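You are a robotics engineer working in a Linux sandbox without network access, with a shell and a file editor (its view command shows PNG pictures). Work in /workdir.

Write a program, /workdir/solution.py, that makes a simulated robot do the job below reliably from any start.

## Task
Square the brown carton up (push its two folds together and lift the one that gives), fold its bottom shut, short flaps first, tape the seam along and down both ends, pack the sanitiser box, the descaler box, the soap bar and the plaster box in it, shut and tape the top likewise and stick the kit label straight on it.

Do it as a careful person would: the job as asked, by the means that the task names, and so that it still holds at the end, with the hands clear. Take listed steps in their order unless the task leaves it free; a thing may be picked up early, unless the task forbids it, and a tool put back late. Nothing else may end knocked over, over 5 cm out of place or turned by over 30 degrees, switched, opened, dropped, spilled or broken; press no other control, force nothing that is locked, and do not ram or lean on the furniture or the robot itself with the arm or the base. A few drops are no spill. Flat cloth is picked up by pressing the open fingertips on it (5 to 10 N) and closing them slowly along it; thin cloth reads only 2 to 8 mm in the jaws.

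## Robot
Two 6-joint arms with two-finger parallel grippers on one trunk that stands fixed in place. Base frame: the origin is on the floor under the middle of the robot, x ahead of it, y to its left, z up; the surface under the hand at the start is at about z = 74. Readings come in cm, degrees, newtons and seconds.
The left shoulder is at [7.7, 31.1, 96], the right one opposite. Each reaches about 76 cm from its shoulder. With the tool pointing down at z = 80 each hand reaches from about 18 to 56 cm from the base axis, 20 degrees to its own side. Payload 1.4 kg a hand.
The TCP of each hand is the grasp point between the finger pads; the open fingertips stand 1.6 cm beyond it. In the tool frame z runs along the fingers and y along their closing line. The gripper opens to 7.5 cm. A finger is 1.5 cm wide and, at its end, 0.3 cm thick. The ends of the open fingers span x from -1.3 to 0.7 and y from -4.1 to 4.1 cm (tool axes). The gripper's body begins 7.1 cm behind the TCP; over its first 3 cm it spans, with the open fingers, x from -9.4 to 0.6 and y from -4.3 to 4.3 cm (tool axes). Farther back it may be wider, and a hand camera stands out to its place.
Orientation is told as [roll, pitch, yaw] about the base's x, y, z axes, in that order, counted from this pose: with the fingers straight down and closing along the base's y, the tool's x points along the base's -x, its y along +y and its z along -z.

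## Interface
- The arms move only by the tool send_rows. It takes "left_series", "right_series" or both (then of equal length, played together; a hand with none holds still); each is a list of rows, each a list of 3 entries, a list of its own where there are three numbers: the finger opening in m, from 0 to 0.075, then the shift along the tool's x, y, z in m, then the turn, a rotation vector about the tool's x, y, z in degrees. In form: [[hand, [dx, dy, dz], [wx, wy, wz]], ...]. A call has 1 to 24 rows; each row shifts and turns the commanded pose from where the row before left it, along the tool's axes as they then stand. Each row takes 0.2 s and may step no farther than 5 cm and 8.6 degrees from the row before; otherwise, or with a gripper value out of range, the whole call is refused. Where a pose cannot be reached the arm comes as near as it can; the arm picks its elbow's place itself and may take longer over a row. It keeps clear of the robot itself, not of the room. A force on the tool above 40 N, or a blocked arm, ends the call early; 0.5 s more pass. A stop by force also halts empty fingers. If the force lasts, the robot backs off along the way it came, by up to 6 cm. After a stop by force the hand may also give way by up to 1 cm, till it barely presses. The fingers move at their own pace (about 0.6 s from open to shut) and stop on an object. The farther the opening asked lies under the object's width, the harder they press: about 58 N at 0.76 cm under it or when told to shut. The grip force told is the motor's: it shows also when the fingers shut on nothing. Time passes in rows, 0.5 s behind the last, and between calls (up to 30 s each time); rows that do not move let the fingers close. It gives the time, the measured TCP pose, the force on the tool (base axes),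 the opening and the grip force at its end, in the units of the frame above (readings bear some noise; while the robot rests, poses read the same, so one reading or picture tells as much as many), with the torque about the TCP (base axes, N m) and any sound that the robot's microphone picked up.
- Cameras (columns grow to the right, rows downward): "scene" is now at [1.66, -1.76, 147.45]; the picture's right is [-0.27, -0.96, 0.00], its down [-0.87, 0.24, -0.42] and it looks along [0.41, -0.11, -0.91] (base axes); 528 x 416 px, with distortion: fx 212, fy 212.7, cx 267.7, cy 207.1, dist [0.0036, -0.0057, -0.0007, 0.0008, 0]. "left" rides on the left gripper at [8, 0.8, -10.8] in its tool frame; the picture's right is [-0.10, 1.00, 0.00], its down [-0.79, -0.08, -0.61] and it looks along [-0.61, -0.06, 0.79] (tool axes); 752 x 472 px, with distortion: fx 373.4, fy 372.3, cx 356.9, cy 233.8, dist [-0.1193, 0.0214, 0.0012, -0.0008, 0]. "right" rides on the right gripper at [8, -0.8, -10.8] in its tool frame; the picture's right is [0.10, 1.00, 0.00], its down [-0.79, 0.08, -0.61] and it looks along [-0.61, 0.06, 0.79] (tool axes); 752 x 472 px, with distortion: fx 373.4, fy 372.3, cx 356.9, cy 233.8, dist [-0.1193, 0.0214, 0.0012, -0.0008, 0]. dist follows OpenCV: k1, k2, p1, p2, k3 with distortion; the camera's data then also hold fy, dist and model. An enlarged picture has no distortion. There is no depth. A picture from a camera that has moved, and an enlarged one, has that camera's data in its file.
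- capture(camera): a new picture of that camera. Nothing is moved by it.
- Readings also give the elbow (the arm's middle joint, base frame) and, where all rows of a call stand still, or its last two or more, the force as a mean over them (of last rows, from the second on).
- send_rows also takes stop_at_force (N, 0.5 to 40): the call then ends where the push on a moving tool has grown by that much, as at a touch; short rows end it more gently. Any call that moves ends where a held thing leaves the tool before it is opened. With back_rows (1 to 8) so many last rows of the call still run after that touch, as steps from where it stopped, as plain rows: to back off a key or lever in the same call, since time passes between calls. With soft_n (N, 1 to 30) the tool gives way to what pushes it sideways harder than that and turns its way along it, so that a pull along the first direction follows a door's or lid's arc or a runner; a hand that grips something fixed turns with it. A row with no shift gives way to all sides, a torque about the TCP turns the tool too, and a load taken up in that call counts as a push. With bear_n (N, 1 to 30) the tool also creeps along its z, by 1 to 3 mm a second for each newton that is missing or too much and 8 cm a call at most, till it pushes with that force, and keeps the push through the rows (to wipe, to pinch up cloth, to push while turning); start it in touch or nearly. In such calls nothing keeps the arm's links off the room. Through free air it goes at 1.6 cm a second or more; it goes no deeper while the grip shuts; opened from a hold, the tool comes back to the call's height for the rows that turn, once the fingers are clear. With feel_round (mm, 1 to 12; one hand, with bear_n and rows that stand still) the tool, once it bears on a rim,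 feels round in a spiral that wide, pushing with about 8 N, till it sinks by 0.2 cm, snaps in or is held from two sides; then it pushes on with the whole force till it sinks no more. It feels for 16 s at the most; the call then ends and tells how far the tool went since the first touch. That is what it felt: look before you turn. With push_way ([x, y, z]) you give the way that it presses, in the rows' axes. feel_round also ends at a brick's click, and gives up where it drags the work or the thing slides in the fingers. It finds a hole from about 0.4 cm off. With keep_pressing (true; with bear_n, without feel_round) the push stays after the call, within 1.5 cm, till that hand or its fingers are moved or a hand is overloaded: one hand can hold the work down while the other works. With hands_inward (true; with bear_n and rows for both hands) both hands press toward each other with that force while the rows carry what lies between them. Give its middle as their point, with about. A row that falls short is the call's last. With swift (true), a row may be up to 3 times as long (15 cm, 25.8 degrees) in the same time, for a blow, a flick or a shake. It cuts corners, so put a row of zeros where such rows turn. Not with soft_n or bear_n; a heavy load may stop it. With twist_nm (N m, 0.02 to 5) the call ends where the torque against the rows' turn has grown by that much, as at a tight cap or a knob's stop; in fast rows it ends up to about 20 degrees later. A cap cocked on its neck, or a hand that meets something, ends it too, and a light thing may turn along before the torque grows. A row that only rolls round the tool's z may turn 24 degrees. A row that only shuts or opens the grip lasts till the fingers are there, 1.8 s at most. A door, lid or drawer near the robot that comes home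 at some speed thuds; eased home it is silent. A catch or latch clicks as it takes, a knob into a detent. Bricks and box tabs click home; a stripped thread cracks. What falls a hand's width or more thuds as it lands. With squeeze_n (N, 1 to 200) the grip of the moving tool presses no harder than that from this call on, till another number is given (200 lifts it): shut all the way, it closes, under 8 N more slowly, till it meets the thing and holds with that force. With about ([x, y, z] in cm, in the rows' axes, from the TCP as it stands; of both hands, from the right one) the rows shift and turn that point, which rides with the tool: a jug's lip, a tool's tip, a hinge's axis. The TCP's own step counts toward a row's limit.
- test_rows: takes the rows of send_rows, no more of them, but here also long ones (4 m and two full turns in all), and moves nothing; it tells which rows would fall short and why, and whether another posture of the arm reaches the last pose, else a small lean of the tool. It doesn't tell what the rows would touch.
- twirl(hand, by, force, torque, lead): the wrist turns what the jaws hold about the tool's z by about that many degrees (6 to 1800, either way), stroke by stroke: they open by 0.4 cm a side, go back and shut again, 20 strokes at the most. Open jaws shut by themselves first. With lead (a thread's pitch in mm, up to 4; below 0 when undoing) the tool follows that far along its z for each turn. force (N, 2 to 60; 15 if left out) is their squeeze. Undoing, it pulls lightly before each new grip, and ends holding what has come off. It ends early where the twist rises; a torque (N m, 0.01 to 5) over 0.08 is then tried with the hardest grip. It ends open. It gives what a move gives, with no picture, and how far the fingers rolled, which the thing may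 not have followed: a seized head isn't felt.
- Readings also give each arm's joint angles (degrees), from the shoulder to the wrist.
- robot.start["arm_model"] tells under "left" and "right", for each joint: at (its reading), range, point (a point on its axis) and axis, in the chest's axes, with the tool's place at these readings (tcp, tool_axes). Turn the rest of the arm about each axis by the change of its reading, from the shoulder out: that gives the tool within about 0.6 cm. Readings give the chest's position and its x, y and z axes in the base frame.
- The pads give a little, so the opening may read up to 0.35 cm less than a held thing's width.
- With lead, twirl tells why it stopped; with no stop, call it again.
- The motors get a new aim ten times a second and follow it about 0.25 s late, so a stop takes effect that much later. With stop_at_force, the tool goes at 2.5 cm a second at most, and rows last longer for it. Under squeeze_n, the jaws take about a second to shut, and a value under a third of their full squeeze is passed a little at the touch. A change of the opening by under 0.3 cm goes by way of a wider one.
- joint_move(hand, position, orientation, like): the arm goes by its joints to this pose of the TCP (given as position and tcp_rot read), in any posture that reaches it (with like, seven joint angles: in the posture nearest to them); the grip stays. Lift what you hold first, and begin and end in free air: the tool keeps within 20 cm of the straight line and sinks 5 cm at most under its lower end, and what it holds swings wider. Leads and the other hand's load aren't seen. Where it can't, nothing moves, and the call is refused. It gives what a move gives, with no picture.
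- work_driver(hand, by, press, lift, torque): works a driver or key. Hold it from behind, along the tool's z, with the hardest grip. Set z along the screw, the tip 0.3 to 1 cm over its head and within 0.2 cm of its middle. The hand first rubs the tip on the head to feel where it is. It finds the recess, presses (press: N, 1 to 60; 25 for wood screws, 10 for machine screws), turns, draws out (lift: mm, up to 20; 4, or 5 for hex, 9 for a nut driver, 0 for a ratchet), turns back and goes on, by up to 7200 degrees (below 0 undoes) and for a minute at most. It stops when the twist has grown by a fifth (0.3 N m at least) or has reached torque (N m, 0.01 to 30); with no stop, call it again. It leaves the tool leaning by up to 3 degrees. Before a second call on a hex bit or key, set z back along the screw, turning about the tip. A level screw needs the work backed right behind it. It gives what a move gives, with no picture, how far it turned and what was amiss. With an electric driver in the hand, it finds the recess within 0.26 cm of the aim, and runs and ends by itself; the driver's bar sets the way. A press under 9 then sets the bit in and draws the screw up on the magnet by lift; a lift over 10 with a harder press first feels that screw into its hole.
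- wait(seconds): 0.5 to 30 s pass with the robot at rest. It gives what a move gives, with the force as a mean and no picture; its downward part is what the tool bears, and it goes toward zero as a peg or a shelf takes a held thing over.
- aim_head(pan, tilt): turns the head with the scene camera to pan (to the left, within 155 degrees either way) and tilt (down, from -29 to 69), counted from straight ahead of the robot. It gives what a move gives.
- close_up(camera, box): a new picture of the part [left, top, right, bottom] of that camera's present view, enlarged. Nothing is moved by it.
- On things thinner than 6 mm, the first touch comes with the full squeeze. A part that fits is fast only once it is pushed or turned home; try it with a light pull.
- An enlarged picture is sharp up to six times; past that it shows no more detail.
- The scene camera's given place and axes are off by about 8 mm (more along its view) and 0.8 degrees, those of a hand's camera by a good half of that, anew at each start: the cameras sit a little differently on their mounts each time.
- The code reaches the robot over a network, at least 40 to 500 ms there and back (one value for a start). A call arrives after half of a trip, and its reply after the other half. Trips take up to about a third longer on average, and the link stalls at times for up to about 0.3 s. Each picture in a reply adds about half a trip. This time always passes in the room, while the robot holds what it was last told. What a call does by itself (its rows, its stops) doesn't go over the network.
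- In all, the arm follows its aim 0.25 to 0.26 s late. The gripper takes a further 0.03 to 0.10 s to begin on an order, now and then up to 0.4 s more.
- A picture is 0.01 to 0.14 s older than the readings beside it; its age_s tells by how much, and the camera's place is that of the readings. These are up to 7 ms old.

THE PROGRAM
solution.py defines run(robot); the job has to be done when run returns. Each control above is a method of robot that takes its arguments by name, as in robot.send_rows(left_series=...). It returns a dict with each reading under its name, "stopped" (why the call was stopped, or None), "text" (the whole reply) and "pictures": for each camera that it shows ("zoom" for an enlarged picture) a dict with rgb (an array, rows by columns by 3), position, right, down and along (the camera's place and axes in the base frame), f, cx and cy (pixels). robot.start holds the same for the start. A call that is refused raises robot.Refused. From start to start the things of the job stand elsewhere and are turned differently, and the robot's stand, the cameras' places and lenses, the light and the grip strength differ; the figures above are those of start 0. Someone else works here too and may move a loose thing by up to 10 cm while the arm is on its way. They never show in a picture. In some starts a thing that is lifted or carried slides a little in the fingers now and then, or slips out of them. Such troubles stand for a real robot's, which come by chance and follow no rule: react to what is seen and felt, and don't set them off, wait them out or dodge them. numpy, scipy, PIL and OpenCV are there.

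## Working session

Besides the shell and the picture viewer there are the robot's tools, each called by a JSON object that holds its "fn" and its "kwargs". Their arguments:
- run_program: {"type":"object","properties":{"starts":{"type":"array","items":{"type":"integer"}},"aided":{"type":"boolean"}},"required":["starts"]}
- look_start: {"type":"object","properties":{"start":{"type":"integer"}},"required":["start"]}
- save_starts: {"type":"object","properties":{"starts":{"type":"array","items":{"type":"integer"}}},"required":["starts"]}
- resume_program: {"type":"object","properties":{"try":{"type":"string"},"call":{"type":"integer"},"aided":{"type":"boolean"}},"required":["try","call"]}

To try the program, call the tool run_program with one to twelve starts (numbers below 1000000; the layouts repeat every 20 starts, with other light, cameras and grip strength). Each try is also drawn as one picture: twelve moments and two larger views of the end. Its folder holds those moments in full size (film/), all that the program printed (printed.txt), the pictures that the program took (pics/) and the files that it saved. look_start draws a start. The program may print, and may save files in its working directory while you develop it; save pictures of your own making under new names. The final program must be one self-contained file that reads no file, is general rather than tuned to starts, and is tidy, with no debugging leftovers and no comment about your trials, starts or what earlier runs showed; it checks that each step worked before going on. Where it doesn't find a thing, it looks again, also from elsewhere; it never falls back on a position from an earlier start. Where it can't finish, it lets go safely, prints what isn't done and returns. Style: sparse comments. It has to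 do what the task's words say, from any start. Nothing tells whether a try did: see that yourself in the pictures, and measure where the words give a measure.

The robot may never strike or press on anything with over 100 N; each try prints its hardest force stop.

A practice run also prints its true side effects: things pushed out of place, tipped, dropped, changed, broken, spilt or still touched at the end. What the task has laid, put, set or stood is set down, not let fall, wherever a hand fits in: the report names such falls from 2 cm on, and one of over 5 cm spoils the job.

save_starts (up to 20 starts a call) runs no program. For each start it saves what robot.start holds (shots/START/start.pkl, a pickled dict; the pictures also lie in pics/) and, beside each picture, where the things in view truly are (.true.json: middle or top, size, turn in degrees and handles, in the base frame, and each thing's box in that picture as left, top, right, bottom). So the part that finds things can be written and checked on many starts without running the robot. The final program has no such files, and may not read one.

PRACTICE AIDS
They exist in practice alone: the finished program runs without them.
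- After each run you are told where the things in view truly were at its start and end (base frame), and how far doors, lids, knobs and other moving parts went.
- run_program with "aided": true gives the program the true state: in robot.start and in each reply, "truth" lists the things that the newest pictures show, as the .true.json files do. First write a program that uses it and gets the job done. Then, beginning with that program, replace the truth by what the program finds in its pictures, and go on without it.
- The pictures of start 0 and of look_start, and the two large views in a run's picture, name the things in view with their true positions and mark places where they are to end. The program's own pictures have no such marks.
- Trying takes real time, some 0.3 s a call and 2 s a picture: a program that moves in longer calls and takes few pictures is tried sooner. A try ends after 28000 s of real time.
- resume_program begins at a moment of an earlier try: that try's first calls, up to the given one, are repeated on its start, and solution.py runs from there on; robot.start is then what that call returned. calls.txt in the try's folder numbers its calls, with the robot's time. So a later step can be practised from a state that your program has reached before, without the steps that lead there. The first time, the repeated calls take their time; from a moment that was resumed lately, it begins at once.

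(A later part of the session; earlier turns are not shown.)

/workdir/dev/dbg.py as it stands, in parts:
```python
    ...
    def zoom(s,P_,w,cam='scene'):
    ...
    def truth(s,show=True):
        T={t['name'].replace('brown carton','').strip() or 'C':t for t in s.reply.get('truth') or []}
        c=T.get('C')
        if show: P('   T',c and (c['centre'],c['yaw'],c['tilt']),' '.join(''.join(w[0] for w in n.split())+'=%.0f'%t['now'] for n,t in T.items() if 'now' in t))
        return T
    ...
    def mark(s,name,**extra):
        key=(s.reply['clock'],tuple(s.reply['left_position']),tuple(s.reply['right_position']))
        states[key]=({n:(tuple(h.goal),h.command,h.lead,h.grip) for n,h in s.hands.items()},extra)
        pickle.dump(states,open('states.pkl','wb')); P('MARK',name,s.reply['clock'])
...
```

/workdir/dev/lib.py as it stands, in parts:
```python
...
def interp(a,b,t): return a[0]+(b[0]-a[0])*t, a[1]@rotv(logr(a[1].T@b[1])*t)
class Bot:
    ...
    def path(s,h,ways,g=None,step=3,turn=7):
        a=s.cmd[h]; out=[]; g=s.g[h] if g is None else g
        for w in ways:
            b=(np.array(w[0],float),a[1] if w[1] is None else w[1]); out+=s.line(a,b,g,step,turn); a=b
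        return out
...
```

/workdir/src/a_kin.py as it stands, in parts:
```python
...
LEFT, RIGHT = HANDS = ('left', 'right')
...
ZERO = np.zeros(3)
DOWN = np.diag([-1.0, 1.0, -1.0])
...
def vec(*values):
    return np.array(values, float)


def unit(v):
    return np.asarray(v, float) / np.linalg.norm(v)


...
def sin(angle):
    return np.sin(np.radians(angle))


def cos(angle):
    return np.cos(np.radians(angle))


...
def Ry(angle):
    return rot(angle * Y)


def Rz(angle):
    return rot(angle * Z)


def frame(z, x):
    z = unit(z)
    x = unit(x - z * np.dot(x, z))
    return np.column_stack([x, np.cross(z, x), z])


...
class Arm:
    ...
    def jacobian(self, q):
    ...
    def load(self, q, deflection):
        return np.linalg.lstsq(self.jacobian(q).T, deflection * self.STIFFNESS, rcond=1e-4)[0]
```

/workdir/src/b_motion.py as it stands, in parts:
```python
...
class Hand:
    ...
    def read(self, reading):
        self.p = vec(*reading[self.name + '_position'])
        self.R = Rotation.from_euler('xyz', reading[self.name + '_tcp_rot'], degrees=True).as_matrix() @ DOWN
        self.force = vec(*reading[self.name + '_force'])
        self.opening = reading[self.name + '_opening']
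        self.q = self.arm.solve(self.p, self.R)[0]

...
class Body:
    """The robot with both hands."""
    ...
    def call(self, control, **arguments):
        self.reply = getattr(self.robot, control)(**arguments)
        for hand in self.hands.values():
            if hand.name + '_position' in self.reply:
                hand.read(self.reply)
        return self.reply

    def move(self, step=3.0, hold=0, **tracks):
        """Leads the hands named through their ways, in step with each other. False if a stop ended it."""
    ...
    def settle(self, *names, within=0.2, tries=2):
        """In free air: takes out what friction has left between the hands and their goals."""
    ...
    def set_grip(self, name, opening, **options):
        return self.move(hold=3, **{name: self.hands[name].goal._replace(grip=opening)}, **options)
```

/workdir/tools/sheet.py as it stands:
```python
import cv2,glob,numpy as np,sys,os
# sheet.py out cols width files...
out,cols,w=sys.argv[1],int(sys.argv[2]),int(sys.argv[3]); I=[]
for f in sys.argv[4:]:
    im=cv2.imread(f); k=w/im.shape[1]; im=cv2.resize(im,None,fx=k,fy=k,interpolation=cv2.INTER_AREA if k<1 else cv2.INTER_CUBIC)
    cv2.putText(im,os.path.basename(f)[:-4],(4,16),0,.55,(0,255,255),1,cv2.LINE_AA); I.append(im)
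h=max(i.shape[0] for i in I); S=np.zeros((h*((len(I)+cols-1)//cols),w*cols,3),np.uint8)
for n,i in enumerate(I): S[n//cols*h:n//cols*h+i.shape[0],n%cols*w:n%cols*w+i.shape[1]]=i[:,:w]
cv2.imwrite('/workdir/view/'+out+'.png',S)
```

```bash
cd /workdir; cat src/a_kin.py src/b_motion.py; cat dev/dbg.py
```

```text
from collections import namedtuple

import cv2
import numpy as np
from scipy import ndimage, optimize
from scipy.spatial.transform import Rotation

LEFT, RIGHT = HANDS = ('left', 'right')
X, Y, Z = np.eye(3)
ZERO = np.zeros(3)
DOWN = np.diag([-1.0, 1.0, -1.0])


class Trouble(Exception):
    """A step did not work."""


def vec(*values):
    return np.array(values, float)


def unit(v):
    return np.asarray(v, float) / np.linalg.norm(v)


def norm(v):
    return float(np.linalg.norm(v))


def wrap(angle, period=360.0):
    return (angle + period / 2) % period - period / 2


def sin(angle):
    return np.sin(np.radians(angle))


def cos(angle):
    return np.cos(np.radians(angle))


def bearing(v):
    return float(np.degrees(np.arctan2(v[1], v[0])))


def rot(rotvec):
    return cv2.Rodrigues(np.radians(np.asarray(rotvec, float)))[0]


def rotvec(R):
    return Rotation.from_matrix(R).as_rotvec(degrees=True)


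def Rx(angle):
    return rot(angle * X)


def Ry(angle):
    return rot(angle * Y)


def Rz(angle):
    return rot(angle * Z)


def frame(z, x):
    z = unit(z)
    x = unit(x - z * np.dot(x, z))
    return np.column_stack([x, np.cross(z, x), z])


# ---------------------------------------------------------------- arms

class Arm:
    """Kinematics and compliance of one arm (cm, degrees, newtons)."""

    LOW = vec(-148, -88, 2, -88, 2, -118)
    HIGH = vec(173, 118, 175, 88, 178, 118)
    UPPER, FORE, LINK, BEND = 26.4, 25.23, 7.4, 13.76
    TIP = vec(4.45, 0, 16.63)
    STIFFNESS = np.radians(vec(8000, 8000, 8000, 1000, 1000, 1000))
    FRICTION = vec(0.25, 0.9, 0.9, 0.9, 0.7, 0.7)
    MOST_LEAD = 10.8

    def __init__(self, name):
        self.side = 1 if name == RIGHT else -1
        self.base = vec(6, -30 * self.side, 96)

    def chain(self, q):
        """Shoulder, elbow, two wrist joints, TCP and the tool's axes."""
        out = vec(cos(q[0]), self.side * sin(q[0]), 0)
        points = [self.base + 2 * out]
        pitch = q[1] + q[2] + q[3]
        for length, angle in (self.UPPER, q[1]), (self.FORE, q[1] + q[2] - self.BEND), (self.LINK, pitch):
            points.append(points[-1] + length * (out * sin(angle) + Z * cos(angle)))
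        R = Rz(self.side * q[0]) @ Ry(pitch - 180) @ Rx(self.side * (90 - q[4])) @ Rz(-self.side * q[5]) @ DOWN
        return points + [points[-1] + R @ self.TIP], R

    def pose(self, q):
        points, R = self.chain(q)
        return points[-1], R

    def solve(self, p, R):
        """Joint angles for a pose and the room left to the limits (below 0: out of reach)."""
        wrist = p - R @ self.TIP - self.base
        azimuth = bearing(wrist)
        M = Rz(-azimuth) @ R @ DOWN
        pitch = (np.degrees(np.arctan2(M[0, 2], M[2, 2])) + 240) % 360 - 60
        lean = -np.degrees(np.arcsin(np.clip(M[1, 2], -1, 1)))
        roll = np.degrees(np.arctan2(M[1, 0], M[1, 1]))
        r = np.hypot(*wrist[:2]) - 2 - self.LINK * sin(pitch)
        h = wrist[2] - self.LINK * cos(pitch)
        span = np.hypot(r, h)
        a, b = self.UPPER, self.FORE
        elbow = np.degrees(np.arccos(np.clip((span ** 2 - a * a - b * b) / (2 * a * b), -1, 1)))
        shoulder = np.degrees(np.arctan2(r, h) - np.arctan2(b * sin(elbow), a + b * cos(elbow)))
        elbow += self.BEND
        q = vec(self.side * azimuth, shoulder, elbow, pitch - shoulder - elbow, 90 - self.side * lean, -self.side * roll)
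        return q, min((q - self.LOW).min(), (self.HIGH - q).min(), 4 * (a + b - span - 0.5))

    def jacobian(self, q):
        (_, *points), R = self.chain(q)
        out = vec(cos(q[0]), self.side * sin(q[0]), 0)
        across = np.cross(Z, out)
        pitch = q[1] + q[2] + q[3]
        lean = self.side * (out * cos(pitch) - Z * sin(pitch))
        axes = [self.side * Z, across, across, across, lean, self.side * R[:, 2]]
        pivots = [self.base, self.base + 2 * out, points[0], points[1], points[2], points[2]]
        return np.array([np.r_[np.cross(a, points[-1] - o), a] for a, o in zip(axes, pivots)]).T

    def deflection(self, q, load):
        """How far the joints' aims must lead for the tool to exert this force and torque."""
        return self.jacobian(q).T @ load / self.STIFFNESS

    def load(self, q, deflection):
        return np.linalg.lstsq(self.jacobian(q).T, deflection * self.STIFFNESS, rcond=1e-4)[0]


Way = namedtuple('Way', 'p R force torque grip', defaults=(None, ZERO, ZERO, None))


class Hand:
    """What one hand was last told: the pose it should have and the command that leads it there."""

    def __init__(self, name, reading):
        self.name = name
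        self.arm = Arm(name)
        self.grip = float(np.clip(reading[name + '_opening'], 0, 7.5))
        self.read(reading)
        self.rest()

    def read(self, reading):
        self.p = vec(*reading[self.name + '_position'])
        self.R = Rotation.from_euler('xyz', reading[self.name + '_tcp_rot'], degrees=True).as_matrix() @ DOWN
        self.force = vec(*reading[self.name + '_force'])
        self.opening = reading[self.name + '_opening']
        self.q = self.arm.solve(self.p, self.R)[0]

    def rest(self):
        self.goal = Way(self.p, self.R)
        self.command = (self.p, self.R)
        self.lead = np.zeros(6)

    def complete(self, way, before):
        return Way(np.asarray(way.p, float), before.R if way.R is None else way.R, np.asarray(way.force, float),
                   np.asarray(way.torque, float), self.grip if way.grip is None else way.grip)

    def commands(self, ways):
        """Commanded poses for these ways, with the joints' give and friction allowed for."""
        arm, lead, out = self.arm, self.lead, []
        last = arm.solve(self.goal.p, self.goal.R)[0]
        for way in ways:
            q, room = arm.solve(way.p, way.R)
            if room < -2:
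                raise Trouble(f'the {self.name} hand cannot reach {way.p.round()}')
            lead = np.clip(lead + 3 * (q - last), np.minimum(lead, -arm.FRICTION), np.maximum(lead, arm.FRICTION))
            give = lead + arm.deflection(q, np.r_[way.force, way.torque])
            aim = q + give * min(1, arm.MOST_LEAD / (norm(arm.pose(q + give)[0] - way.p) + 1e-6))
            aim = np.clip(aim, arm.LOW + 0.5, arm.HIGH - 0.5)
            aim[2] = max(aim[2], arm.BEND + 8)
            out.append((way, arm.pose(aim), lead))
            last = q
        return out


def between(a, b, t):
    return Way(a.p + t * (b.p - a.p), a.R @ rot(t * rotvec(a.R.T @ b.R)), a.force + t * (b.force - a.force),
               a.torque + t * (b.torque - a.torque), b.grip)


class Body:
    """The robot with both hands."""

    def __init__(self, robot):
        self.robot = robot
        self.hands = {name: Hand(name, robot.start) for name in HANDS}
        self.left, self.right = self.hands[LEFT], self.hands[RIGHT]
        self.reply = robot.start

    def call(self, control, **arguments):
        self.reply = getattr(self.robot, control)(**arguments)
        for hand in self.hands.values():
            if hand.name + '_position' in self.reply:
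                hand.read(self.reply)
        return self.reply

    def move(self, step=3.0, hold=0, **tracks):
        """Leads the hands named through their ways, in step with each other. False if a stop ended it."""
        options = {key: tracks.pop(key) for key in list(tracks) if key not in HANDS}
        tracks = {name: [ways] if isinstance(ways, Way) else list(ways) for name, ways in tracks.items()}
        dense = {name: [] for name in tracks}
        last = {name: self.hands[name].goal for name in tracks}
        for i in range(max(map(len, tracks.values()))):
            goal = {name: self.hands[name].complete(ways[min(i, len(ways) - 1)], last[name])
                    for name, ways in tracks.items()}
            count = 1 + int(max(max(norm(goal[n].p - last[n].p), norm(rotvec(last[n].R.T @ goal[n].R)) / 2,
                                    norm(goal[n].force - last[n].force) / 2) for n in tracks) / step)
            for name in tracks:
                dense[name] += [between(last[name], goal[name], (k + 1) / count) for k in range(count)]
                self.hands[name].grip = goal[name].grip
            last = goal
        return self.play({name: self.hands[name].commands(ways + ways[-1:] * hold) for name, ways in dense.items()},
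                         **options)

    def play(self, plans, **options):
        rows = {name: [] for name in plans}
        pose = {name: self.hands[name].command for name in plans}
        for entries in zip(*plans.values()):
            steps = {name: (entry[1][0] - pose[name][0], rotvec(pose[name][1].T @ entry[1][1]))
                     for name, entry in zip(plans, entries)}
            parts = 1 + int(max(max(norm(shift) / 4.9, norm(turn) / 8.4) for shift, turn in steps.values()))
            for name, (way, _, lead) in zip(plans, entries):
                shift, turn = steps[name][0] / parts, steps[name][1] / parts
                for _ in range(parts):
                    p, R = pose[name]
                    pose[name] = (p + shift, R @ rot(turn))
                    rows[name].append(([way.grip / 100, (R.T @ shift / 100).tolist(), turn.tolist()],
                                       way, pose[name], lead))
        for first in range(0, len(rows[next(iter(plans))]), 24):
            batch = {name: entries[first:first + 24] for name, entries in rows.items()}
            reply = self.call('send_rows', **{name + '_series': [e[0] for e in entries]
                                              for name, entries in batch.items()}, **options)
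            for name, entries in batch.items():
                hand = self.hands[name]
                _, hand.goal, hand.command, hand.lead = entries[-1]
            if reply['stopped']:
                for name in batch:
                    self.hands[name].rest()
                return False
        return True

    def settle(self, *names, within=0.2, tries=2):
        """In free air: takes out what friction has left between the hands and their goals."""
        for _ in range(tries):
            off = [hand for hand in map(self.hands.get, names) if norm(hand.p - hand.goal.p) > within]
            if not off:
                break
            for hand in off:
                error = hand.arm.solve(hand.goal.p, hand.goal.R)[0] - hand.q
                hand.lead = np.clip(hand.lead + error, -3 * hand.arm.FRICTION, 3 * hand.arm.FRICTION)
            self.move(hold=1, **{hand.name: hand.goal._replace(grip=None) for hand in off})

    def set_grip(self, name, opening, **options):
        return self.move(hold=3, **{name: self.hands[name].goal._replace(grip=opening)}, **options)
# development only: logging wrapper round the program's classes
import json, glob, pickle, os, numpy as np
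np.set_printoptions(precision=2,suppress=True,linewidth=190)
def load(ns):
    for f in sorted(glob.glob('/workdir/src/*.py')): exec(compile(open(f).read(),f,'exec'),ns)
    Body,rotvec=ns['Body'],ns['rotvec']
    log=open('log.txt','w'); rec=open('rec.jsonl','w')
    def P(*a): print(*a,file=log,flush=True)
    play=Body.play
    def play2(s,plans,**o):
        ok=play(s,plans,**o); r=s.reply
        for n,pl in plans.items():
            h=s.hands[n]; w=pl[-1][0]
            print(json.dumps({'h':n,'q':h.q.tolist(),'goal':h.arm.solve(w.p,w.R)[0].tolist(),'cmd':h.arm.solve(*pl[-1][1])[0].tolist(),'F':w.force.tolist(),'ok':ok}),file=rec,flush=True)
            if ns.get('VERBOSE',True) or not ok: P(n[0].upper(),r['clock'],w.p.round(1),'err',(h.p-w.p).round(1),rotvec(h.R@w.R.T).round(),'F',h.force.round(),'o',h.opening,(r['stopped'] or '')[:60],[l for l in r['text'].split('\n') if 'sound' in l or 'heard' in l] or '')
        return ok
    Body.play=play2
    def zoom(s,P_,w,cam='scene'):
        p=s.robot.start['pictures'].get(cam) if cam=='scene' and not hasattr(s,'view') else None
        p=p or getattr(s,'view',None) if cam=='scene' else s.robot.capture(camera=cam)['pictures'][cam]
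        if p is None: p=s.view=s.robot.capture(camera=cam)['pictures'][cam]
        d=np.array(P_)-p['position']; z=d@p['along']
        u,v=p['cx']+p['f']*(d@p['right'])/z, p['cy']+p['f']*(d@p['down'])/z
        H,W=p['rgb'].shape[:2]; hh=w*H/W
        u=min(max(u,w),W-w); v=min(max(v,hh),H-hh)
        return s.call('close_up',camera=cam,box=[int(u-w),int(v-hh),int(u+w),int(v+hh)])
    def truth(s,show=True):
        T={t['name'].replace('brown carton','').strip() or 'C':t for t in s.reply.get('truth') or []}
        c=T.get('C')
        if show: P('   T',c and (c['centre'],c['yaw'],c['tilt']),' '.join(''.join(w[0] for w in n.split())+'=%.0f'%t['now'] for n,t in T.items() if 'now' in t))
        return T
    states={}
    def mark(s,name,**extra):
        key=(s.reply['clock'],tuple(s.reply['left_position']),tuple(s.reply['right_position']))
        states[key]=({n:(tuple(h.goal),h.command,h.lead,h.grip) for n,h in s.hands.items()},extra)
        pickle.dump(states,open('states.pkl','wb')); P('MARK',name,s.reply['clock'])
    init=Body.__init__
    def init2(s,robot):
        init(s,robot); r=robot.start; s.extra={}
        if r['clock']>0:
            for f in sorted(glob.glob('/workdir/runs/*/states.pkl'),key=os.path.getmtime,reverse=True):
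                for key,(st,extra) in pickle.load(open(f,'rb')).items():
                    if abs(key[0]-r['clock'])<.15 and np.allclose(key[1]+key[2],r['left_position']+r['right_position'],atol=.15):
                        for n,(g,c,l,gr) in st.items():
                            h=s.hands[n]; h.goal,h.command,h.lead,h.grip=ns['Way'](*g),c,l,gr
                        s.extra=extra; P('resumed',f); return
            P('NO STATE FOUND')
    Body.__init__=init2; Body.mark=mark
    ns['tip']=ns.get('tip') or (lambda p,R,F=np.zeros(3),g=None,off=np.zeros(3): ns['Way'](np.array(p,float)-R@(1.4*ns['Z']+off),R,np.array(F,float),np.cross(R@(1.4*ns['Z']+off),F),g))
    Body.zoom=zoom; Body.truth=truth; ns['P']=P
```

```bash
cd /workdir; cat runs/035_start2/solution.py; cat tools/last.sh; cat tools/dry.py
```

```text
import sys,os
sys.path.insert(0,'/workdir/dev')
import dbg; dbg.load(globals())
def tip(p,R,F=ZERO,g=None,off=ZERO): return Way(vec(*p)-R@(1.4*Z+off),R,vec(*F),np.cross(R@(1.4*Z+off),F),g)
def run(robot):
    global VERBOSE
    VERBOSE=False
    b=Body(robot)
    def fr():
        c=b.truth()['C']; S=Rz(c['yaw'])@X; A=Rz(90)@S; O=vec(*c['centre'][:2],74)-10*S
        return S,A,(lambda s,a,z=0: O+s*S+a*A+z*Z)
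    S,A,at=fr()
    Zm=lambda: b.zoom(at(15,0,7),75)
    RL=Rz(-35)@Ry(-35)@DOWN
    RR=lambda l: frame(A*sin(l)-Z*cos(l),-S)
    d=unit(at(18,1)-at(23,-12))
    H=lambda f: tip(at(14,1,1.2),RL,-11*Z-.6*f*d)
    b.move(left=[tip(at(-5,0,18),RL,g=0),tip(at(14,1,5),RL)],right=[tip(at(24,-8,18),Rz(-45)@Ry(-15)@DOWN,g=0),tip(at(23,-13.7,4),RR(0),g=0)],hold=2)
    b.settle(LEFT,RIGHT)
    b.move(left=[tip(at(14,1,1),RL),H(0)],right=tip(at(23,-13.7,0),RR(0),(0,0,-1)),step=1)
    b.move(left=[H(0),H(3)],right=[tip(at(23,-12.3),RR(0),-Z),tip(at(23,-12.2),RR(0),3*d-Z)],step=.5)
    b.move(left=H(8),right=[tip(at(23,-12.2,0),RR(25),8*d)],step=1)
    fs=lambda a: np.interp(a,[0,35,65,80],[8,7,3,2])
    AS=(8,16,25,35,45,55,65,80)
    b.move(left=[H(fs(a)) for a in AS],right=[tip(at(23,-5-7.2*cos(a),7.2*sin(a)),RR(25),fs(a)*(d*cos(a)-Z*sin(a))+3*min(1,a/16)*(d*sin(a)+Z*cos(a))) for a in AS],step=.7)
    b.truth()
    b.move(left=[tip(at(14,1,1),RL),tip(at(10,0,8),RL)],right=tip(at(25,-12,9),RR(20)),step=2)
    S,A,at=fr()
    dl=Rz(-40)@A
    RP=frame(dl*sin(45)-Z*cos(45),-dl)
    Rr=lambda l: frame(-S*sin(l)-Z*cos(l),-S)
    P2=lambda th,r=14: at(20+r*cos(th),-2,r*sin(th))
    b.move(left=[tip(at(12,-13,8),RP),tip(at(16.5,-13,2.5),RP)],right=[tip(at(36.5,-8,9),Rr(0),g=4),tip(at(36.5,-2,4),Rr(0))]); b.settle(LEFT,RIGHT)
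    b.move(left=[tip(at(16.5,-10.3,1.2),RP),tip(at(16.5,-10.3,.3),RP,-2*Z)],right=tip(at(36,-2,.2),Rr(0)),step=1); Zm()
    VERBOSE=True
    Pn=lambda F: tip(at(16.5,-10.3,.3),RP,-12*Z+F)
    b.move(left=Pn(ZERO),step=1); b.truth()
    e=unit(at(16.5,-7)-at(34,-2))
    b.move(left=Pn(-4*e),right=tip(at(34.7,-2,.2),Rr(0),5*e),step=.5); b.truth()
    for th in (10,25,45,65,85,100,115,128,138):
        t=e*sin(th)+Z*cos(th); r=e*cos(th)-Z*sin(th)
        F=np.interp(th,[0,45,90],[5,4,1])*r+np.interp(th,[0,25,135],[1,2,5])*t
        p=P2(th)+.7*S*np.interp(th,[90,120],[1,0])-Z*np.interp(th,[0,15,90],[0,1.5,1.5]) if th<95 else P2(th,12.5)+.5*(S*sin(th)-Z*cos(th))
        b.move(right=tip(p,Rr(max(0,th-90)*.5),F),step=.8); b.truth()
        if th in(25,85,138): Zm()
    b.move(left=Pn(ZERO),right=[tip(P2(th,12.5),Rr(18)) for th in (125,110,90,75)],step=1); b.truth()
    b.move(left=[tip(at(16.5,-10.3,.6),RP),tip(at(14,-15,4),RP)],step=1)
    b.call('wait',seconds=1); b.truth(); b.mark('square'); Zm()
#!/bin/bash
# last.sh cols width pattern : print the log and make a sheet of the newest run
d=$(ls -d /workdir/runs/*|sort -V|tail -1); echo $d; cat $d/log.txt | sed -E "s/ (${HIDE:-xx})=-?[0-9]+//g; s/ +$//" | cut -c1-${W:-150} | tail -n ${N:-60}
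python3 /workdir/tools/sheet.py a ${1:-4} ${2:-400} $(ls $d/pics/*.png | tail -n +${S:-4} | grep -E "${3:-.}")
grep MARK $d/log.txt | while read a n t; do echo "$n call $(awk -v t=$t '$2<=t+0.06 && $4!="close_up" && $4!="capture"{n=$1}END{print n}' $d/calls.txt)"; done
import sys,pickle,runpy,os,json,numpy as np
sys.path.insert(0,'/workdir/dev')
from kin import *
class Mock:
    Refused=RuntimeError
    def __init__(s,st):
        s.start=st; s.r=dict(st); s.c={h:(V(*st[h+'_position']),ori(*st[h+'_tcp_rot'])) for h in('left','right')}
    def send_rows(s,left_series=None,right_series=None,**kw):
        s.r=dict(s.r)
        for h,rows in(('left',left_series),('right',right_series)):
            if not rows: continue
            p,R=s.c[h]
            for g,d,w in rows:
                assert np.linalg.norm(d)<=.05 and np.linalg.norm(w)<=8.6 and 0<=g<=.075,(g,d,w)
                p=p+R@np.array(d)*100; R=R@rotv(w)
            s.c[h]=(p,R); s.r[h+'_position']=p.tolist(); s.r[h+'_tcp_rot']=rpy(R).tolist(); s.r[h+'_opening']=g*100
        s.r['stopped']=None
        return s.r
    def __getattr__(s,n): return lambda **k: s.r
a=sys.argv[1]
st=pickle.load(open(f'/workdir/shots/{a}/start.pkl' if a.isdigit() else a,'rb'))
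if a.isdigit(): st['truth']=json.load(open(f'/workdir/shots/{a}/pics/000_scene.true.json'))['things']
os.makedirs('/tmp/dry',exist_ok=True); os.chdir('/tmp/dry')
runpy.run_path('/workdir/solution.py')['run'](Mock(st)); print('dry ok')
```

View /workdir/start0/pics/000_scene.png

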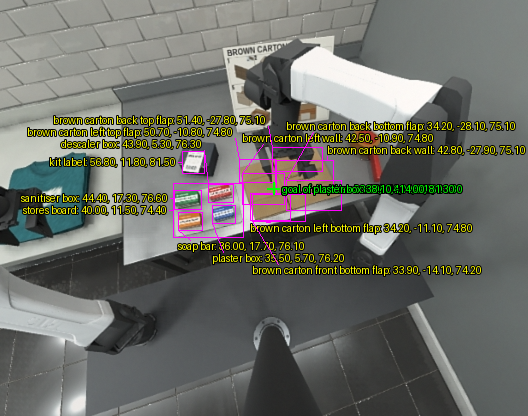

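```bash
cd /workdir; python3 -c "
import json
d=json.load(open('shots/2/pics/000_scene.true.json'))
for t in d['things']: print({k:v for k,v in t.items() if k!='box'})
print([k for k in d])
"; cat runs/035_start2/log.txt | cut -c1-170 | head -60
```

```text
{'name': 'brown carton', 'centre': [46.9, -7.4, 74.2], 'size': [20.0, 10.1, 0.4], 'yaw': -81.0, 'tilt': 0, 'foot_top_z': [74.0, 74.3]}
{'name': 'sanitiser box', 'centre': [36.3, 16.4, 76.6], 'size': [8.2, 4.6, 3.6], 'yaw': 75.0, 'tilt': 0, 'foot_top_z': [74.8, 78.4]}
{'name': 'brown carton inside', 'top': [42.5, -8.2, 81.3], 'size': [18.8, 12.8], 'yaw': -81.0}
{'name': 'descaler box', 'centre': [38.9, 28.1, 76.3], 'size': [7.8, 4.4, 3.0], 'yaw': 80.0, 'tilt': 0, 'foot_top_z': [74.8, 77.8]}
{'name': 'soap bar', 'centre': [44.5, 14.5, 76.1], 'size': [7.5, 4.6, 2.6], 'yaw': 75.0, 'tilt': 0, 'foot_top_z': [74.8, 77.4]}
{'name': 'plaster box', 'centre': [47.1, 26.3, 76.2], 'size': [7.0, 4.2, 2.8], 'yaw': 80.0, 'tilt': 0, 'foot_top_z': [74.8, 77.6]}
{'name': 'kit label', 'centre': [57.5, 16.2, 81.5], 'size': [6.0, 9.0, 0.0], 'yaw': -77.0, 'tilt': 0, 'foot_top_z': [81.4, 81.6]}
{'name': 'brown carton left bottom flap', 'centre': [38.2, -5.8, 74.8], 'handles': [[35.9, -8.5, 74.9]], 'moves': 'turns', 'axis': [0.16, -0.99, 0.03], 'pivot': [41.8, -5.2, 74.8], 'now': 0.0, 'shut_open': [90.0, 0.0]}
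{'name': 'brown carton front bottom flap', 'centre': [38.4, -8.9, 74.2], 'handles': [[35.1, -6.1, 74.2]], 'moves': 'turns', 'axis': [-0.16, 0.99, 0.0], 'pivot': [41.9, -8.3, 74.2], 'now': 0.0, 'shut_open': [90.0, 0.0]}
{'name': 'brown carton left wall', 'centre': [46.4, -4.5, 74.8], 'moves': 'turns', 'axis': [-0.99, -0.16, 0.0], 'pivot': [47.5, -11.4, 74.9], 'now': 2.0, 'shut_open': [90.0, 0.0]}
{'name': 'brown carton back bottom flap', 'centre': [40.7, -22.7, 75.1], 'handles': [[38.5, -26.3, 75.1]], 'moves': 'turns', 'axis': [0.16, -0.99, 0.0], 'pivot': [44.2, -22.1, 75.1], 'now': 0.0, 'shut_open': [90.0, 0.0]}
{'name': 'brown carton back wall', 'centre': [49.2, -21.2, 75.1], 'moves': 'turns', 'axis': [-0.99, -0.16, 0.0], 'pivot': [50.8, -31.1, 74.9], 'now': 178.0, 'shut_open': [90.0, 0.0]}
{'name': 'brown carton left top flap', 'centre': [54.5, -3.1, 74.8], 'handles': [[57.2, -2.7, 74.8]], 'moves': 'turns', 'axis': [-0.16, 0.99, -0.03], 'pivot': [51.0, -3.7, 74.8], 'now': 0.0, 'shut_open': [90.0, 0.0]}
{'name': 'stores board', 'centre': [41.7, 21.3, 74.4], 'size': [24.0, 17.0, 0.8], 'yaw': 77.0, 'tilt': 0, 'foot_top_z': [74.0, 74.8]}
{'name': 'brown carton front top flap', 'centre': [55.4, -6.0, 74.2], 'handles': [[58.1, -5.6, 74.2]], 'moves': 'turns', 'axis': [0.16, -0.99, 0.0], 'pivot': [51.9, -6.6, 74.2], 'now': 0.0, 'shut_open': [90.0, 0.0]}
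{'name': 'brown carton back top flap', 'centre': [57.7, -19.8, 75.1], 'handles': [[60.4, -19.4, 75.1]], 'moves': 'turns', 'axis': [-0.16, 0.99, 0.0], 'pivot': [54.2, -20.4, 75.1], 'now': 0.0, 'shut_open': [90.0, 0.0]}
['time_s', 'things']
   T ([46.9, -7.4, 74.2], -81.0, 0) lbf=0 fbf=0 lw=2 bbf=0 bw=178 ltf=0 ftf=0 btf=0
L 19.1 [ 47.9 -10.7  76.3] err [ 0.7 -0.1  0.7] [-0. -2.  1.] F [ 0. -0. -0.] o 0.0 stopped in row 17 (left hand): the arm was blocked (hand on  
R 19.1 [ 42.2 -21.3  82.4] err [-2.7 -0.8 -1.8] [-2.  6. -0.] F [0. 0. 1.] o 0.0 stopped in row 17 (left hand): the arm was blocked (hand on  
   T ([47.9, -7.6, 74.2], -76.0, 0) bbf=-19 lw=2 fbf=0 ftf=1 lbf=0 ltf=-1 bw=178 btf=-0
   T ([47.0, -7.2, 74.2], -75.0, 0) lw=2 bbf=-19 lbf=0 fbf=0 ltf=-1 ftf=1 bw=178 btf=-0
L 29.2 [ 37.8 -15.7  75.3] err [-1.  -0.3  0.1] [ 0.  1. -2.] F [-5.  3. 18.] o 0.0  
   T ([48.1, -6.8, 74.2], -75.0, 0) fbf=0 bbf=-14 rbf=-0 lbf=0 bw=178 lw=2 btf=-0 ftf=1
L 30.8 [ 37.8 -15.7  75.3] err [-0.9 -0.4  0.1] [-0.  1. -2.] F [-6.  9. 18.] o 0.0  
R 30.8 [ 51.5 -31.6  75.6] err [-0.7  1.2 -0.1] [2. 2. 1.] F [ 4. -3.  1.] o 4.01  
   T ([48.3, -5.7, 74.2], -78.0, 0) bbf=-14 fbf=0 rbf=-0 bw=178 lbf=0 btf=-0 lw=2 ftf=1
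R 31.7 [ 51.4 -31.4  76.8] err [-2.1  1.9 -0.6] [3. 5. 1.] F [ 2. -0. -2.] o 4.01  
   T ([48.4, -4.5, 74.2], -80.0, 0) bbf=-15 rbf=-0 fbf=0 bw=178 lbf=0 btf=-0 lw=2 ftf=1
R 33.1 [ 51.1 -30.3  79.8] err [-2.2  2.  -0.6] [3. 5. 1.] F [ 1. -0. -1.] o 4.01  
   T ([48.4, -4.2, 74.2], -81.0, 0) bbf=-15 rbf=-0 fbf=0 bw=178 lbf=0 btf=-0 lw=2 ftf=1
R 35.2 [ 50.4 -27.6  83.8] err [-2.   1.9 -0.5] [3. 5. 1.] F [ 2. -1. -0.] o 4.01  
   T ([48.4, -4.2, 74.2], -81.0, 0) bbf=-15 rbf=-0 fbf=0 bw=178 lbf=0 btf=-0 lw=2 ftf=1
R 37.2 [ 49.4 -23.8  86.6] err [-1.9  1.5 -0.5] [2. 5. 1.] F [ 3. -0.  0.] o 4.01  
   T ([48.4, -4.2, 74.2], -81.0, 0) bbf=-15 rbf=-0 fbf=0 bw=178 lbf=0 btf=-0 lw=2 ftf=1
R 39.2 [ 48.2 -19.2  87.8] err [-1.6  1.4 -0.5] [2. 4. 1.] F [ 2. -0. -0.] o 4.01  
   T ([48.4, -4.2, 74.2], -81.0, 0) bbf=-15 rbf=-0 fbf=0 bw=178 lbf=0 btf=-0 lw=2 ftf=1 ltf=-1
R 40.9 [ 47.3 -15.9  87.8] err [-1.3  1.5 -0.4] [3. 3. 2.] F [4. 0. 0.] o 4.01  
   T ([48.4, -4.2, 74.2], -81.0, 0) bbf=-15 rbf=-0 fbf=0 bw=178 lbf=0 btf=-0 lw=2 ftf=1 ltf=-1
R 42.4 [ 46.5 -13.   86.9] err [-1.2  1.1 -0.1] [1. 2. 1.] F [0. 0. 1.] o 4.01  
   T ([48.4, -4.2, 74.2], -81.0, 0) bbf=-15 rbf=-0 fbf=0 bw=178 lbf=0 lw=2 btf=-0 ftf=1 ltf=-1
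R 44.0 [ 45.9 -10.8  85.5] err [-1.   0.6 -0.6] [-0.  2.  1.] F [ 0. -1.  2.] o 4.01  
   T ([48.4, -4.2, 74.2], -81.0, 0) bbf=-15 rbf=-0 fbf=0 bw=178 lbf=0 lw=2 ftf=1 btf=-0 ltf=-1
R 45.4 [45.5 -9.3 84. ] err [-1.   0.3 -1. ] [-1.  2.  1.] F [0. 0. 2.] o 4.01  
   T ([48.4, -4.2, 74.2], -81.0, 0) bbf=-15 rbf=-0 fbf=0 lbf=0 lw=2 bw=178 ftf=1 ltf=-1 btf=-0
L 49.5 [ 37.8 -15.7  75.3] err [-1.  -0.3  0.1] [ 0.  1. -2.] F [-5.  4. 20.] o 0.0  
R 49.5 [ 48.6 -20.9  87.4] err [0.3 0.1 0.7] [ 1. -1.  0.] F [-3.  1.  0.] o 4.01  
   T ([48.4, -4.2, 74.2], -81.0, 0) bbf=-15 rbf=-0 fbf=0 bw=178 lbf=0 btf=-0 lw=2 ftf=1 ltf=-1
L 52.9 [ 32.6 -14.5  79. ] err [-0.8  0.5 -0.9] [ 1.  2. -1.] F [ 1. -2. -1.] o 0.0  
   T ([48.4, -4.2, 74.2], -81.0, 0) bbf=-15 fbf=0 bw=178 lbf=0 rbf=-0 btf=-0 lw=2 ftf=1
MARK square 54.5
```

```bash
cd /workdir; python3 - <<'E'
import re
s=open('src/a_kin.py').read()
s=s.replace("""    FRICTION = vec(0.25, 0.9, 0.9, 0.9, 0.7, 0.7)
    MOST_LEAD = 10.8
""","""    FRICTION = vec(0.28, 0.48, 0.65, 0.77, 0.75, 0.76)
    LOAD_FRICTION = vec(0, 0.43, 0.2, 0.62, 0.85, 0) / 30
    MOST_LEAD = 9.6
""")
s=s.replace("""    def load(self, q, deflection):""","""    def friction(self, q):
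        return self.FRICTION + self.LOAD_FRICTION * abs(self.jacobian(q)[2])

    def load(self, q, deflection):""")
open('src/a_kin.py','w').write(s)
s=open('src/b_motion.py').read()
s=s.replace("""            lead = np.clip(lead + 3 * (q - last), np.minimum(lead, -arm.FRICTION), np.maximum(lead, arm.FRICTION))
""","""            friction = arm.friction(q)
            lead = np.clip(lead + 3 * (q - last), np.minimum(lead, -friction), np.maximum(lead, friction))
""")
s=s.replace("-3 * hand.arm.FRICTION, 3 * hand.arm.FRICTION)","-2.5, 2.5)")
open('src/b_motion.py','w').write(s)
E
cat > solution.py <<'E'
import sys,os
sys.path.insert(0,'/workdir/dev')
import dbg; dbg.load(globals())
def run(robot):
    global VERBOSE
    VERBOSE=False
    b=Body(robot)
    def fr():
        c=b.truth()['C']; S=Rz(c['yaw'])@X; A=Rz(90)@S; O=vec(*c['centre'][:2],74)-10*S
        return S,A,(lambda s,a,z=0: O+s*S+a*A+z*Z)
    S,A,at=fr()
    Zm=lambda: b.zoom(at(15,0,7),75)
    RL=Rz(-45)@Ry(-30)@DOWN
    RR=lambda l: frame(A*sin(l)-Z*cos(l),-S)
    d=unit(at(19,1)-at(23,-12))
    H=lambda f: tip(at(15.5,1,1.2),RL,-11*Z-.6*f*d)
    b.move(left=[tip(at(-5,0,18),RL,g=0),tip(at(15.5,1,4),RL)],right=[tip(at(24,-8,18),Rz(-45)@Ry(-15)@DOWN,g=0),tip(at(23,-13.7,3),RR(0),g=0)],hold=2)
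    b.settle(LEFT,RIGHT)
    VERBOSE=True
    b.move(left=tip(at(15.5,1,1),RL),right=tip(at(23,-13.7,0),RR(0),(0,0,-1)),step=1)
    b.move(left=[H(0),H(3)],step=.7)
    b.move(right=[tip(at(23,-12.3),RR(0),-Z),tip(at(23,-12.2),RR(0),3*d-Z)],step=.5)
    b.move(right=[tip(at(23,-11.9,0),RR(38),5*d)],step=1); b.truth(); Zm()
    fs=lambda a: np.interp(a,[0,35,65,80],[5,4,2.5,2])
    for AS in (6,12),(20,30),(45,60),(70,80):
        b.move(right=[tip(at(23,-5-6.8*cos(a),.3+6.8*sin(a)),RR(38),fs(a)*(d*cos(a)-Z*sin(a))+4*min(1,a/16)*(d*sin(a)+Z*cos(a))) for a in AS],step=.6)
        b.truth()
    b.move(left=[tip(at(15.5,1,1),RL),tip(at(10,0,8),RL)],right=tip(at(25,-12,9),RR(25)),step=2)
    S,A,at=fr()
    b.mark('cracked')
    VERBOSE=False
    dl=Rz(-40)@A
    RP=frame(dl*sin(45)-Z*cos(45),-dl)
    Rr=lambda l: frame(-S*sin(l)-Z*cos(l),-S)
    P2=lambda th,r=14: at(20+r*cos(th),-2,r*sin(th))
    b.move(left=[tip(at(12,-13,8),RP),tip(at(16.5,-13,2.5),RP)],right=[tip(at(36.5,-8,9),Rr(0),g=4),tip(at(36.5,-2,4),Rr(0))]); b.settle(LEFT,RIGHT)
    b.move(left=[tip(at(16.5,-9.6,1.2),RP),tip(at(16.5,-9.6,.3),RP,-2*Z)],right=tip(at(36,-2,.2),Rr(0)),step=1); Zm()
    VERBOSE=True
    Pn=lambda F: tip(at(16.5,-9.6,.3),RP,-12*Z+F)
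    b.move(left=Pn(ZERO),step=1); b.truth()
    e=unit(at(16.5,-7)-at(34,-2))
    b.move(left=Pn(-3*e),right=tip(at(34.7,-2,.2),Rr(0),5*e),step=.5); b.truth()
    for th in (10,25,45,65,85,100,115,128,138):
        t=e*sin(th)+Z*cos(th); r=e*cos(th)-Z*sin(th)
        F=np.interp(th,[0,45,90],[5,4,1])*r+np.interp(th,[0,25,135],[1,2,5])*t
        p=P2(th)+.7*S*np.interp(th,[90,120],[1,0])-Z*np.interp(th,[0,15,90],[0,1.5,1.5]) if th<95 else P2(th,12.5)+.5*(S*sin(th)-Z*cos(th))
        b.move(right=tip(p,Rr(max(0,th-90)*.5),F),step=.8); b.truth()
        if th in(25,85,138): Zm()
    b.move(right=[tip(P2(th,12.5),Rr(18)) for th in (125,110,90,75)],step=1); b.truth()
    b.move(left=[tip(at(16.5,-9.6,.6),RP),tip(at(14,-15,4),RP)],step=1)
    b.call('wait',seconds=1); b.truth(); b.mark('square'); Zm()
E
python3 tools/dry.py 2
```

```text
dry ok
```

{"fn": "run_program", "kwargs": {"starts": [2], "aided": true}}

```text
start 2: the program ran to its end; ended at 60 s after 36 calls; force stops 0; side effects: none; picture: runs/037_start2/film.png
truly, at the start (base frame, cm): brown carton middle [46.9, -7.4, 74.2], turned -81.0 degrees; sanitiser box middle [36.3, 16.4, 76.6], turned 75.0 degrees; brown carton inside top [42.5, -8.2, 81.3], turned -81.0 degrees; descaler box middle [38.9, 28.1, 76.3], turned 80.0 degrees; soap bar middle [44.5, 14.5, 76.1], turned 75.0 degrees; plaster box middle [47.1, 26.3, 76.2], turned 80.0 degrees; kit label middle [57.5, 16.2, 81.5], turned -77.0 degrees; brown carton left bottom flap middle [38.2, -5.8, 74.8], turned to 0.0 degrees (shut 90.0, open 0.0); brown carton front bottom flap middle [38.4, -8.9, 74.2], turned to 0.0 degrees (shut 90.0, open 0.0); brown carton left wall middle [46.4, -4.5, 74.8], turned to 2.0 degrees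 (shut 90.0, open 0.0); brown carton back bottom flap middle [40.7, -22.7, 75.1], turned to 0.0 degrees (shut 90.0, open 0.0); brown carton back wall middle [49.2, -21.2, 75.1], turned to 178.0 degrees (shut 90.0, open 0.0); brown carton left top flap middle [54.5, -3.1, 74.8], turned to 0.0 degrees (shut 90.0, open 0.0); stores board middle [41.7, 21.3, 74.4], turned 77.0 degrees; brown carton front top flap middle [55.4, -6.0, 74.2], turned to 0.0 degrees (shut 90.0, open 0.0); brown carton back top flap middle [57.7, -19.8, 75.1], turned to 0.0 degrees (shut 90.0, open 0.0)
truly, at the end (base frame, cm): brown carton middle [50.1, -3.7, 74.2], turned -83.0 degrees; sanitiser box middle [36.3, 16.4, 76.6], turned 75.0 degrees; brown carton inside top [45.7, -4.2, 81.3], turned -83.0 degrees; descaler box middle [38.9, 28.1, 76.3], turned 80.0 degrees; soap bar middle [44.5, 14.5, 76.1], turned 75.0 degrees; plaster box middle [47.1, 26.3, 76.2], turned 80.0 degrees; kit label middle [57.5, 16.2, 81.5], turned -77.0 degrees; brown carton back bottom flap middle [43.2, -18.6, 75.9], turned to -14.4 degrees (shut 90.0, open 0.0); brown carton front bottom flap middle [41.5, -4.7, 74.2], turned to 0.0 degrees (shut 90.0, open 0.0); brown carton back wall middle [51.7, -17.6, 75.1], turned to 178.0 degrees (shut 90.0, open 0.0); brown carton right bottom flap middle [43.9, -21.5, 74.4], turned to -0.0 degrees (shut 90.0, open 0.0); brown carton left bottom flap middle [41.5, -1.6, 74.8], turned to 0.0 degrees (shut 90.0, open 0.0); brown carton back top flap middle [60.3, -16.6, 75.1], turned to -0.5 degrees (shut 90.0, open 0.0); brown carton left wall middle [49.7, -0.7, 74.8], turned to 2.0 degrees (shut 90.0, open 0.0); brown carton front top flap middle [58.7, -2.7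, 74.2], turned to 1.0 degrees (shut 90.0, open 0.0); red tape gun middle [47.4, -44.5, 76.9], turned 8.0 degrees
truly, parts that move: brown carton left bottom flap turns from 90 (shut) to 0 (open) degrees: 0 at the start, 0 to 0 on the way, 0 at the end; brown carton front bottom flap turns from 90 (shut) to 0 (open) degrees: 0 at the start, 0 to 0 on the way, 0 at the end; brown carton left wall turns from 90 (shut) to 0 (open) degrees: 2 at the start, 2 to 2 on the way, 2 at the end; brown carton back bottom flap turns from 90 (shut) to 0 (open) degrees: 0 at the start, -44.8 to 0 on the way, -14.4 at the end; brown carton back wall turns from 90 (shut) to 0 (open) degrees: 178 at the start, 178 to 178 on the way, 178 at the end; brown carton left top flap turns from 90 (shut) to 0 (open) degrees: 0 at the start, -0.6 to 0 on the way, -0.6 at the end; brown carton front top flap turns from 90 (shut) to 0 (open) degrees: 0 at the start, 0 to 1 on the way, 1 at the end; brown carton back top flap turns from 90 (shut) to 0 (open) degrees: 0 at the start, -0.5 to 0 on the way, -0.5 at the end
```

```bash
cd /workdir; HIDE='ltf|ftf|btf|rtf|bw' tools/last.sh 3 420
```

```text
/workdir/runs/037_start2
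   T ([46.9, -7.4, 74.2], -81.0, 0) lbf=0 fbf=0 lw=2 bbf=0
L 8.2 [ 48.3 -12.2  76.2] err [ 0.  -0.1  0.8] [-0. -0.  0.] F [-2.  1.  4.] o 0.0
R 8.2 [ 35.4 -22.4  75.4] err [-0.5 -0.  -0.1] [ 0.  1. -1.] F [-1. -1.  6.] o 0.0
L 10.8 [ 48.3 -12.2  76.4] err [-0.4 -0.2  0.3] [ 0.  0. -0.] F [-2.  3. 13.] o 0.0
R 12.8 [ 36.9 -22.1  75.4] err [0.1 0.2 0.2] [ 0.  0. -0.] F [-4. -2.  0.] o 0.0
R 17.6 [ 36.3 -22.2  75.1] err [0.4 0.1 0.3] [ 0. -1.  0.] F [-3. -2.  1.] o 0.0
   T ([47.0, -7.5, 74.2], -80.0, 0) bbf=-3 lw=2 fbf=0 lbf=0
R 19.1 [ 36.6 -22.2  76.8] err [0.5 0.2 0.4] [ 1. -2.  0.] F [-2. -1. -7.] o 0.0
   T ([47.0, -7.5, 74.2], -80.0, 1) bbf=-15 lw=2 fbf=0 lbf=0
R 20.7 [ 37.3 -22.1  78.8] err [0.3 0.2 0.2] [ 0. -1.  0.] F [-3. -2. -6.] o 0.0
   T ([47.1, -7.5, 74.3], -80.0, 1) bbf=-28 lw=2 fbf=0 lbf=0
R 22.6 [ 39.8 -21.7  81.3] err [-1.3 -0.1 -1.2] [-1.  3.  0.] F [-5. -2. -4.] o 0.0
   T ([47.1, -7.6, 74.2], -80.0, 1) bbf=-38 lw=2 fbf=0 lbf=0
R 24.0 [ 42.  -21.3  82.1] err [-1.9 -0.5 -1.6] [-1.  5. -0.] F [-7. -4.  0.] o 0.0
   T ([47.7, -7.3, 74.2], -77.0, 0) bbf=-45 lw=2 fbf=0 lbf=0
L 26.4 [46.4 -6.9 83.2] err [ 0.2 -0.3 -0.1] [-0. -1. -0.] F [ 2. -1.  0.] o 0.0
R 26.4 [ 36.8 -24.2  84.3] err [-0.1 -0.1  0.1] [0. 0. 0.] F [ 0.  1. -1.] o 0.0
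   T ([47.2, -7.0, 74.2], -77.0, 0) lw=2 bbf=-18 lbf=0 fbf=0
MARK cracked 26.4
L 34.3 [ 38.4 -15.   75.3] err [-0.5 -0.1  0.1] [ 1.  1. -1.] F [-4.  5. 17.] o 0.0
   T ([49.4, -6.4, 74.2], -76.0, 0) fbf=0 bbf=-14 rbf=-0 lbf=0 lw=2
L 36.1 [ 38.4 -15.   75.3] err [-0.5 -0.1  0.1] [ 1.  1. -1.] F [-6.  6. 18.] o 0.0
R 36.1 [ 50.8 -31.5  75.6] err [-1.5  1.8 -0.1] [3. 3. 1.] F [ 3. -2.  1.] o 3.99
   T ([50.0, -4.5, 74.2], -80.0, 0) bbf=-14 rbf=-0 fbf=0 lbf=0 lw=2
R 37.1 [ 50.8 -31.3  76.8] err [-2.7  2.1 -0.8] [4. 6. 1.] F [ 1. -1. -1.] o 3.99
   T ([50.1, -3.8, 74.2], -83.0, 0) bbf=-14 rbf=-0 fbf=0 lbf=0 lw=2
R 38.5 [ 50.5 -30.2  79.8] err [-2.3  2.1 -0.5] [4. 5. 1.] F [-0.  0. -1.] o 3.99
   T ([50.1, -3.7, 74.2], -83.0, 0) bbf=-14 rbf=-0 fbf=0 lbf=0 lw=2
R 40.5 [ 49.9 -27.5  83.8] err [-2.1  2.  -0.6] [3. 5. 1.] F [-1. -1. -1.] o 3.99
   T ([50.1, -3.7, 74.2], -83.0, 0) bbf=-14 rbf=-0 fbf=0 lbf=0 lw=2
R 42.5 [ 49.  -23.6  86.6] err [-1.9  1.7 -0.6] [3. 5. 2.] F [ 1. -1. -0.] o 3.99
   T ([50.1, -3.7, 74.2], -83.0, 0) bbf=-14 rbf=-0 fbf=0 lbf=0 lw=2
R 44.5 [ 47.9 -19.1  87.8] err [-2.   1.4 -0.8] [3. 5. 1.] F [2. 0. 0.] o 3.99
   T ([50.1, -3.7, 74.2], -83.0, 0) bbf=-14 rbf=-0 fbf=0 lbf=0 lw=2
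R 46.3 [ 47.2 -15.7  87.8] err [-1.6  1.4 -0.5] [2. 4. 1.] F [ 2.  1. -0.] o 3.99
   T ([50.1, -3.7, 74.2], -83.0, 0) bbf=-14 rbf=-0 fbf=0 lbf=0 lw=2
R 47.9 [ 46.5 -12.8  86.9] err [-1.6  1.  -0.6] [1. 3. 1.] F [-1.  0.  1.] o 3.99
   T ([50.1, -3.7, 74.2], -83.0, 0) bbf=-14 rbf=-0 fbf=0 lbf=0 lw=2
R 49.5 [ 46.  -10.5  85.5] err [-1.7  0.5 -1.2] [-0.  3.  1.] F [ 0. -0.  1.] o 3.99
   T ([50.1, -3.7, 74.2], -83.0, 0) bbf=-14 rbf=-0 fbf=0 lbf=0 lw=2
R 50.9 [45.6 -9.  84. ] err [-1.4  0.1 -1.4] [-2.  3.  1.] F [-1. -0.  1.] o 3.99
   T ([50.1, -3.7, 74.2], -83.0, 0) bbf=-14 rbf=-0 fbf=0 lbf=0 lw=2
R 54.8 [ 48.3 -20.8  87.4] err [-0.2 -0.2  0.2] [-0. -0. -0.] F [-3.  0.  1.] o 3.99
   T ([50.1, -3.7, 74.2], -83.0, 0) bbf=-14 rbf=-0 fbf=0 lbf=0 lw=2
L 58.2 [ 32.6 -13.8  79. ] err [-0.1  0.3 -0.4] [0. 0. 0.] F [ 1. -2. -1.] o 0.0
   T ([50.1, -3.7, 74.2], -83.0, 0) bbf=-14 fbf=0 rbf=-0 lbf=0 lw=2
MARK square 59.8
cracked call 13
square call 35
```

View /workdir/view/a.png

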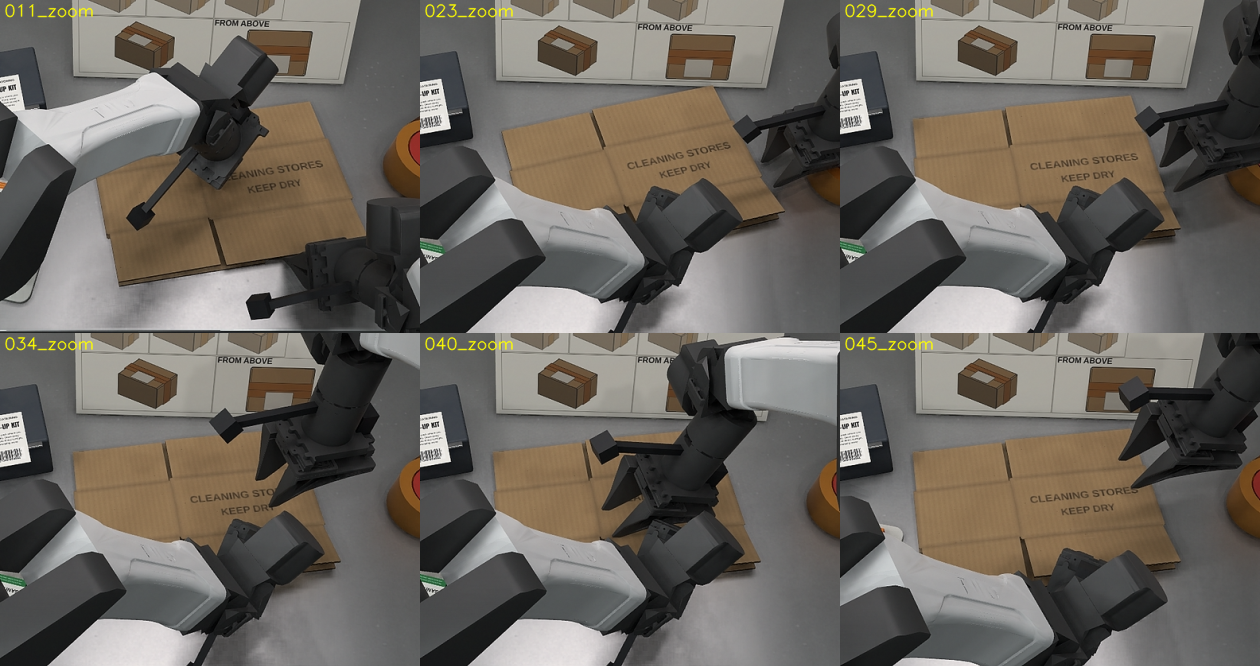

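```bash
cd /workdir; cat > solution.py <<'E'
import sys,os
sys.path.insert(0,'/workdir/dev')
import dbg; dbg.load(globals())
def run(robot):
    b=Body(robot)
    # left camera looks at the right fingers from the side and the front
    RL=frame(vec(0,-1,-.35),Z)
    b.move(left=Way(vec(38,12,99),frame(vec(.3,-1,-.6),Z),grip=7.5),right=Way(vec(40,-4,92),DOWN,grip=3),hold=3)
    b.zoom(b.right.p,60,'left')
    b.move(right=Way(vec(40,-4,92),Rz(-75)@DOWN,grip=3),hold=3)
    b.zoom(b.right.p,60,'left')
    b.set_grip(RIGHT,0)
    b.zoom(b.right.p,60,'left')
E
python3 tools/dry.py 2 2>&1 | tail -3
```

```text
  File "/workdir/src/b_motion.py", line 39, in commands
    raise Trouble(f'the {self.name} hand cannot reach {way.p.round()}')
<run_path>.Trouble: the left hand cannot reach [38. 12. 99.]
```

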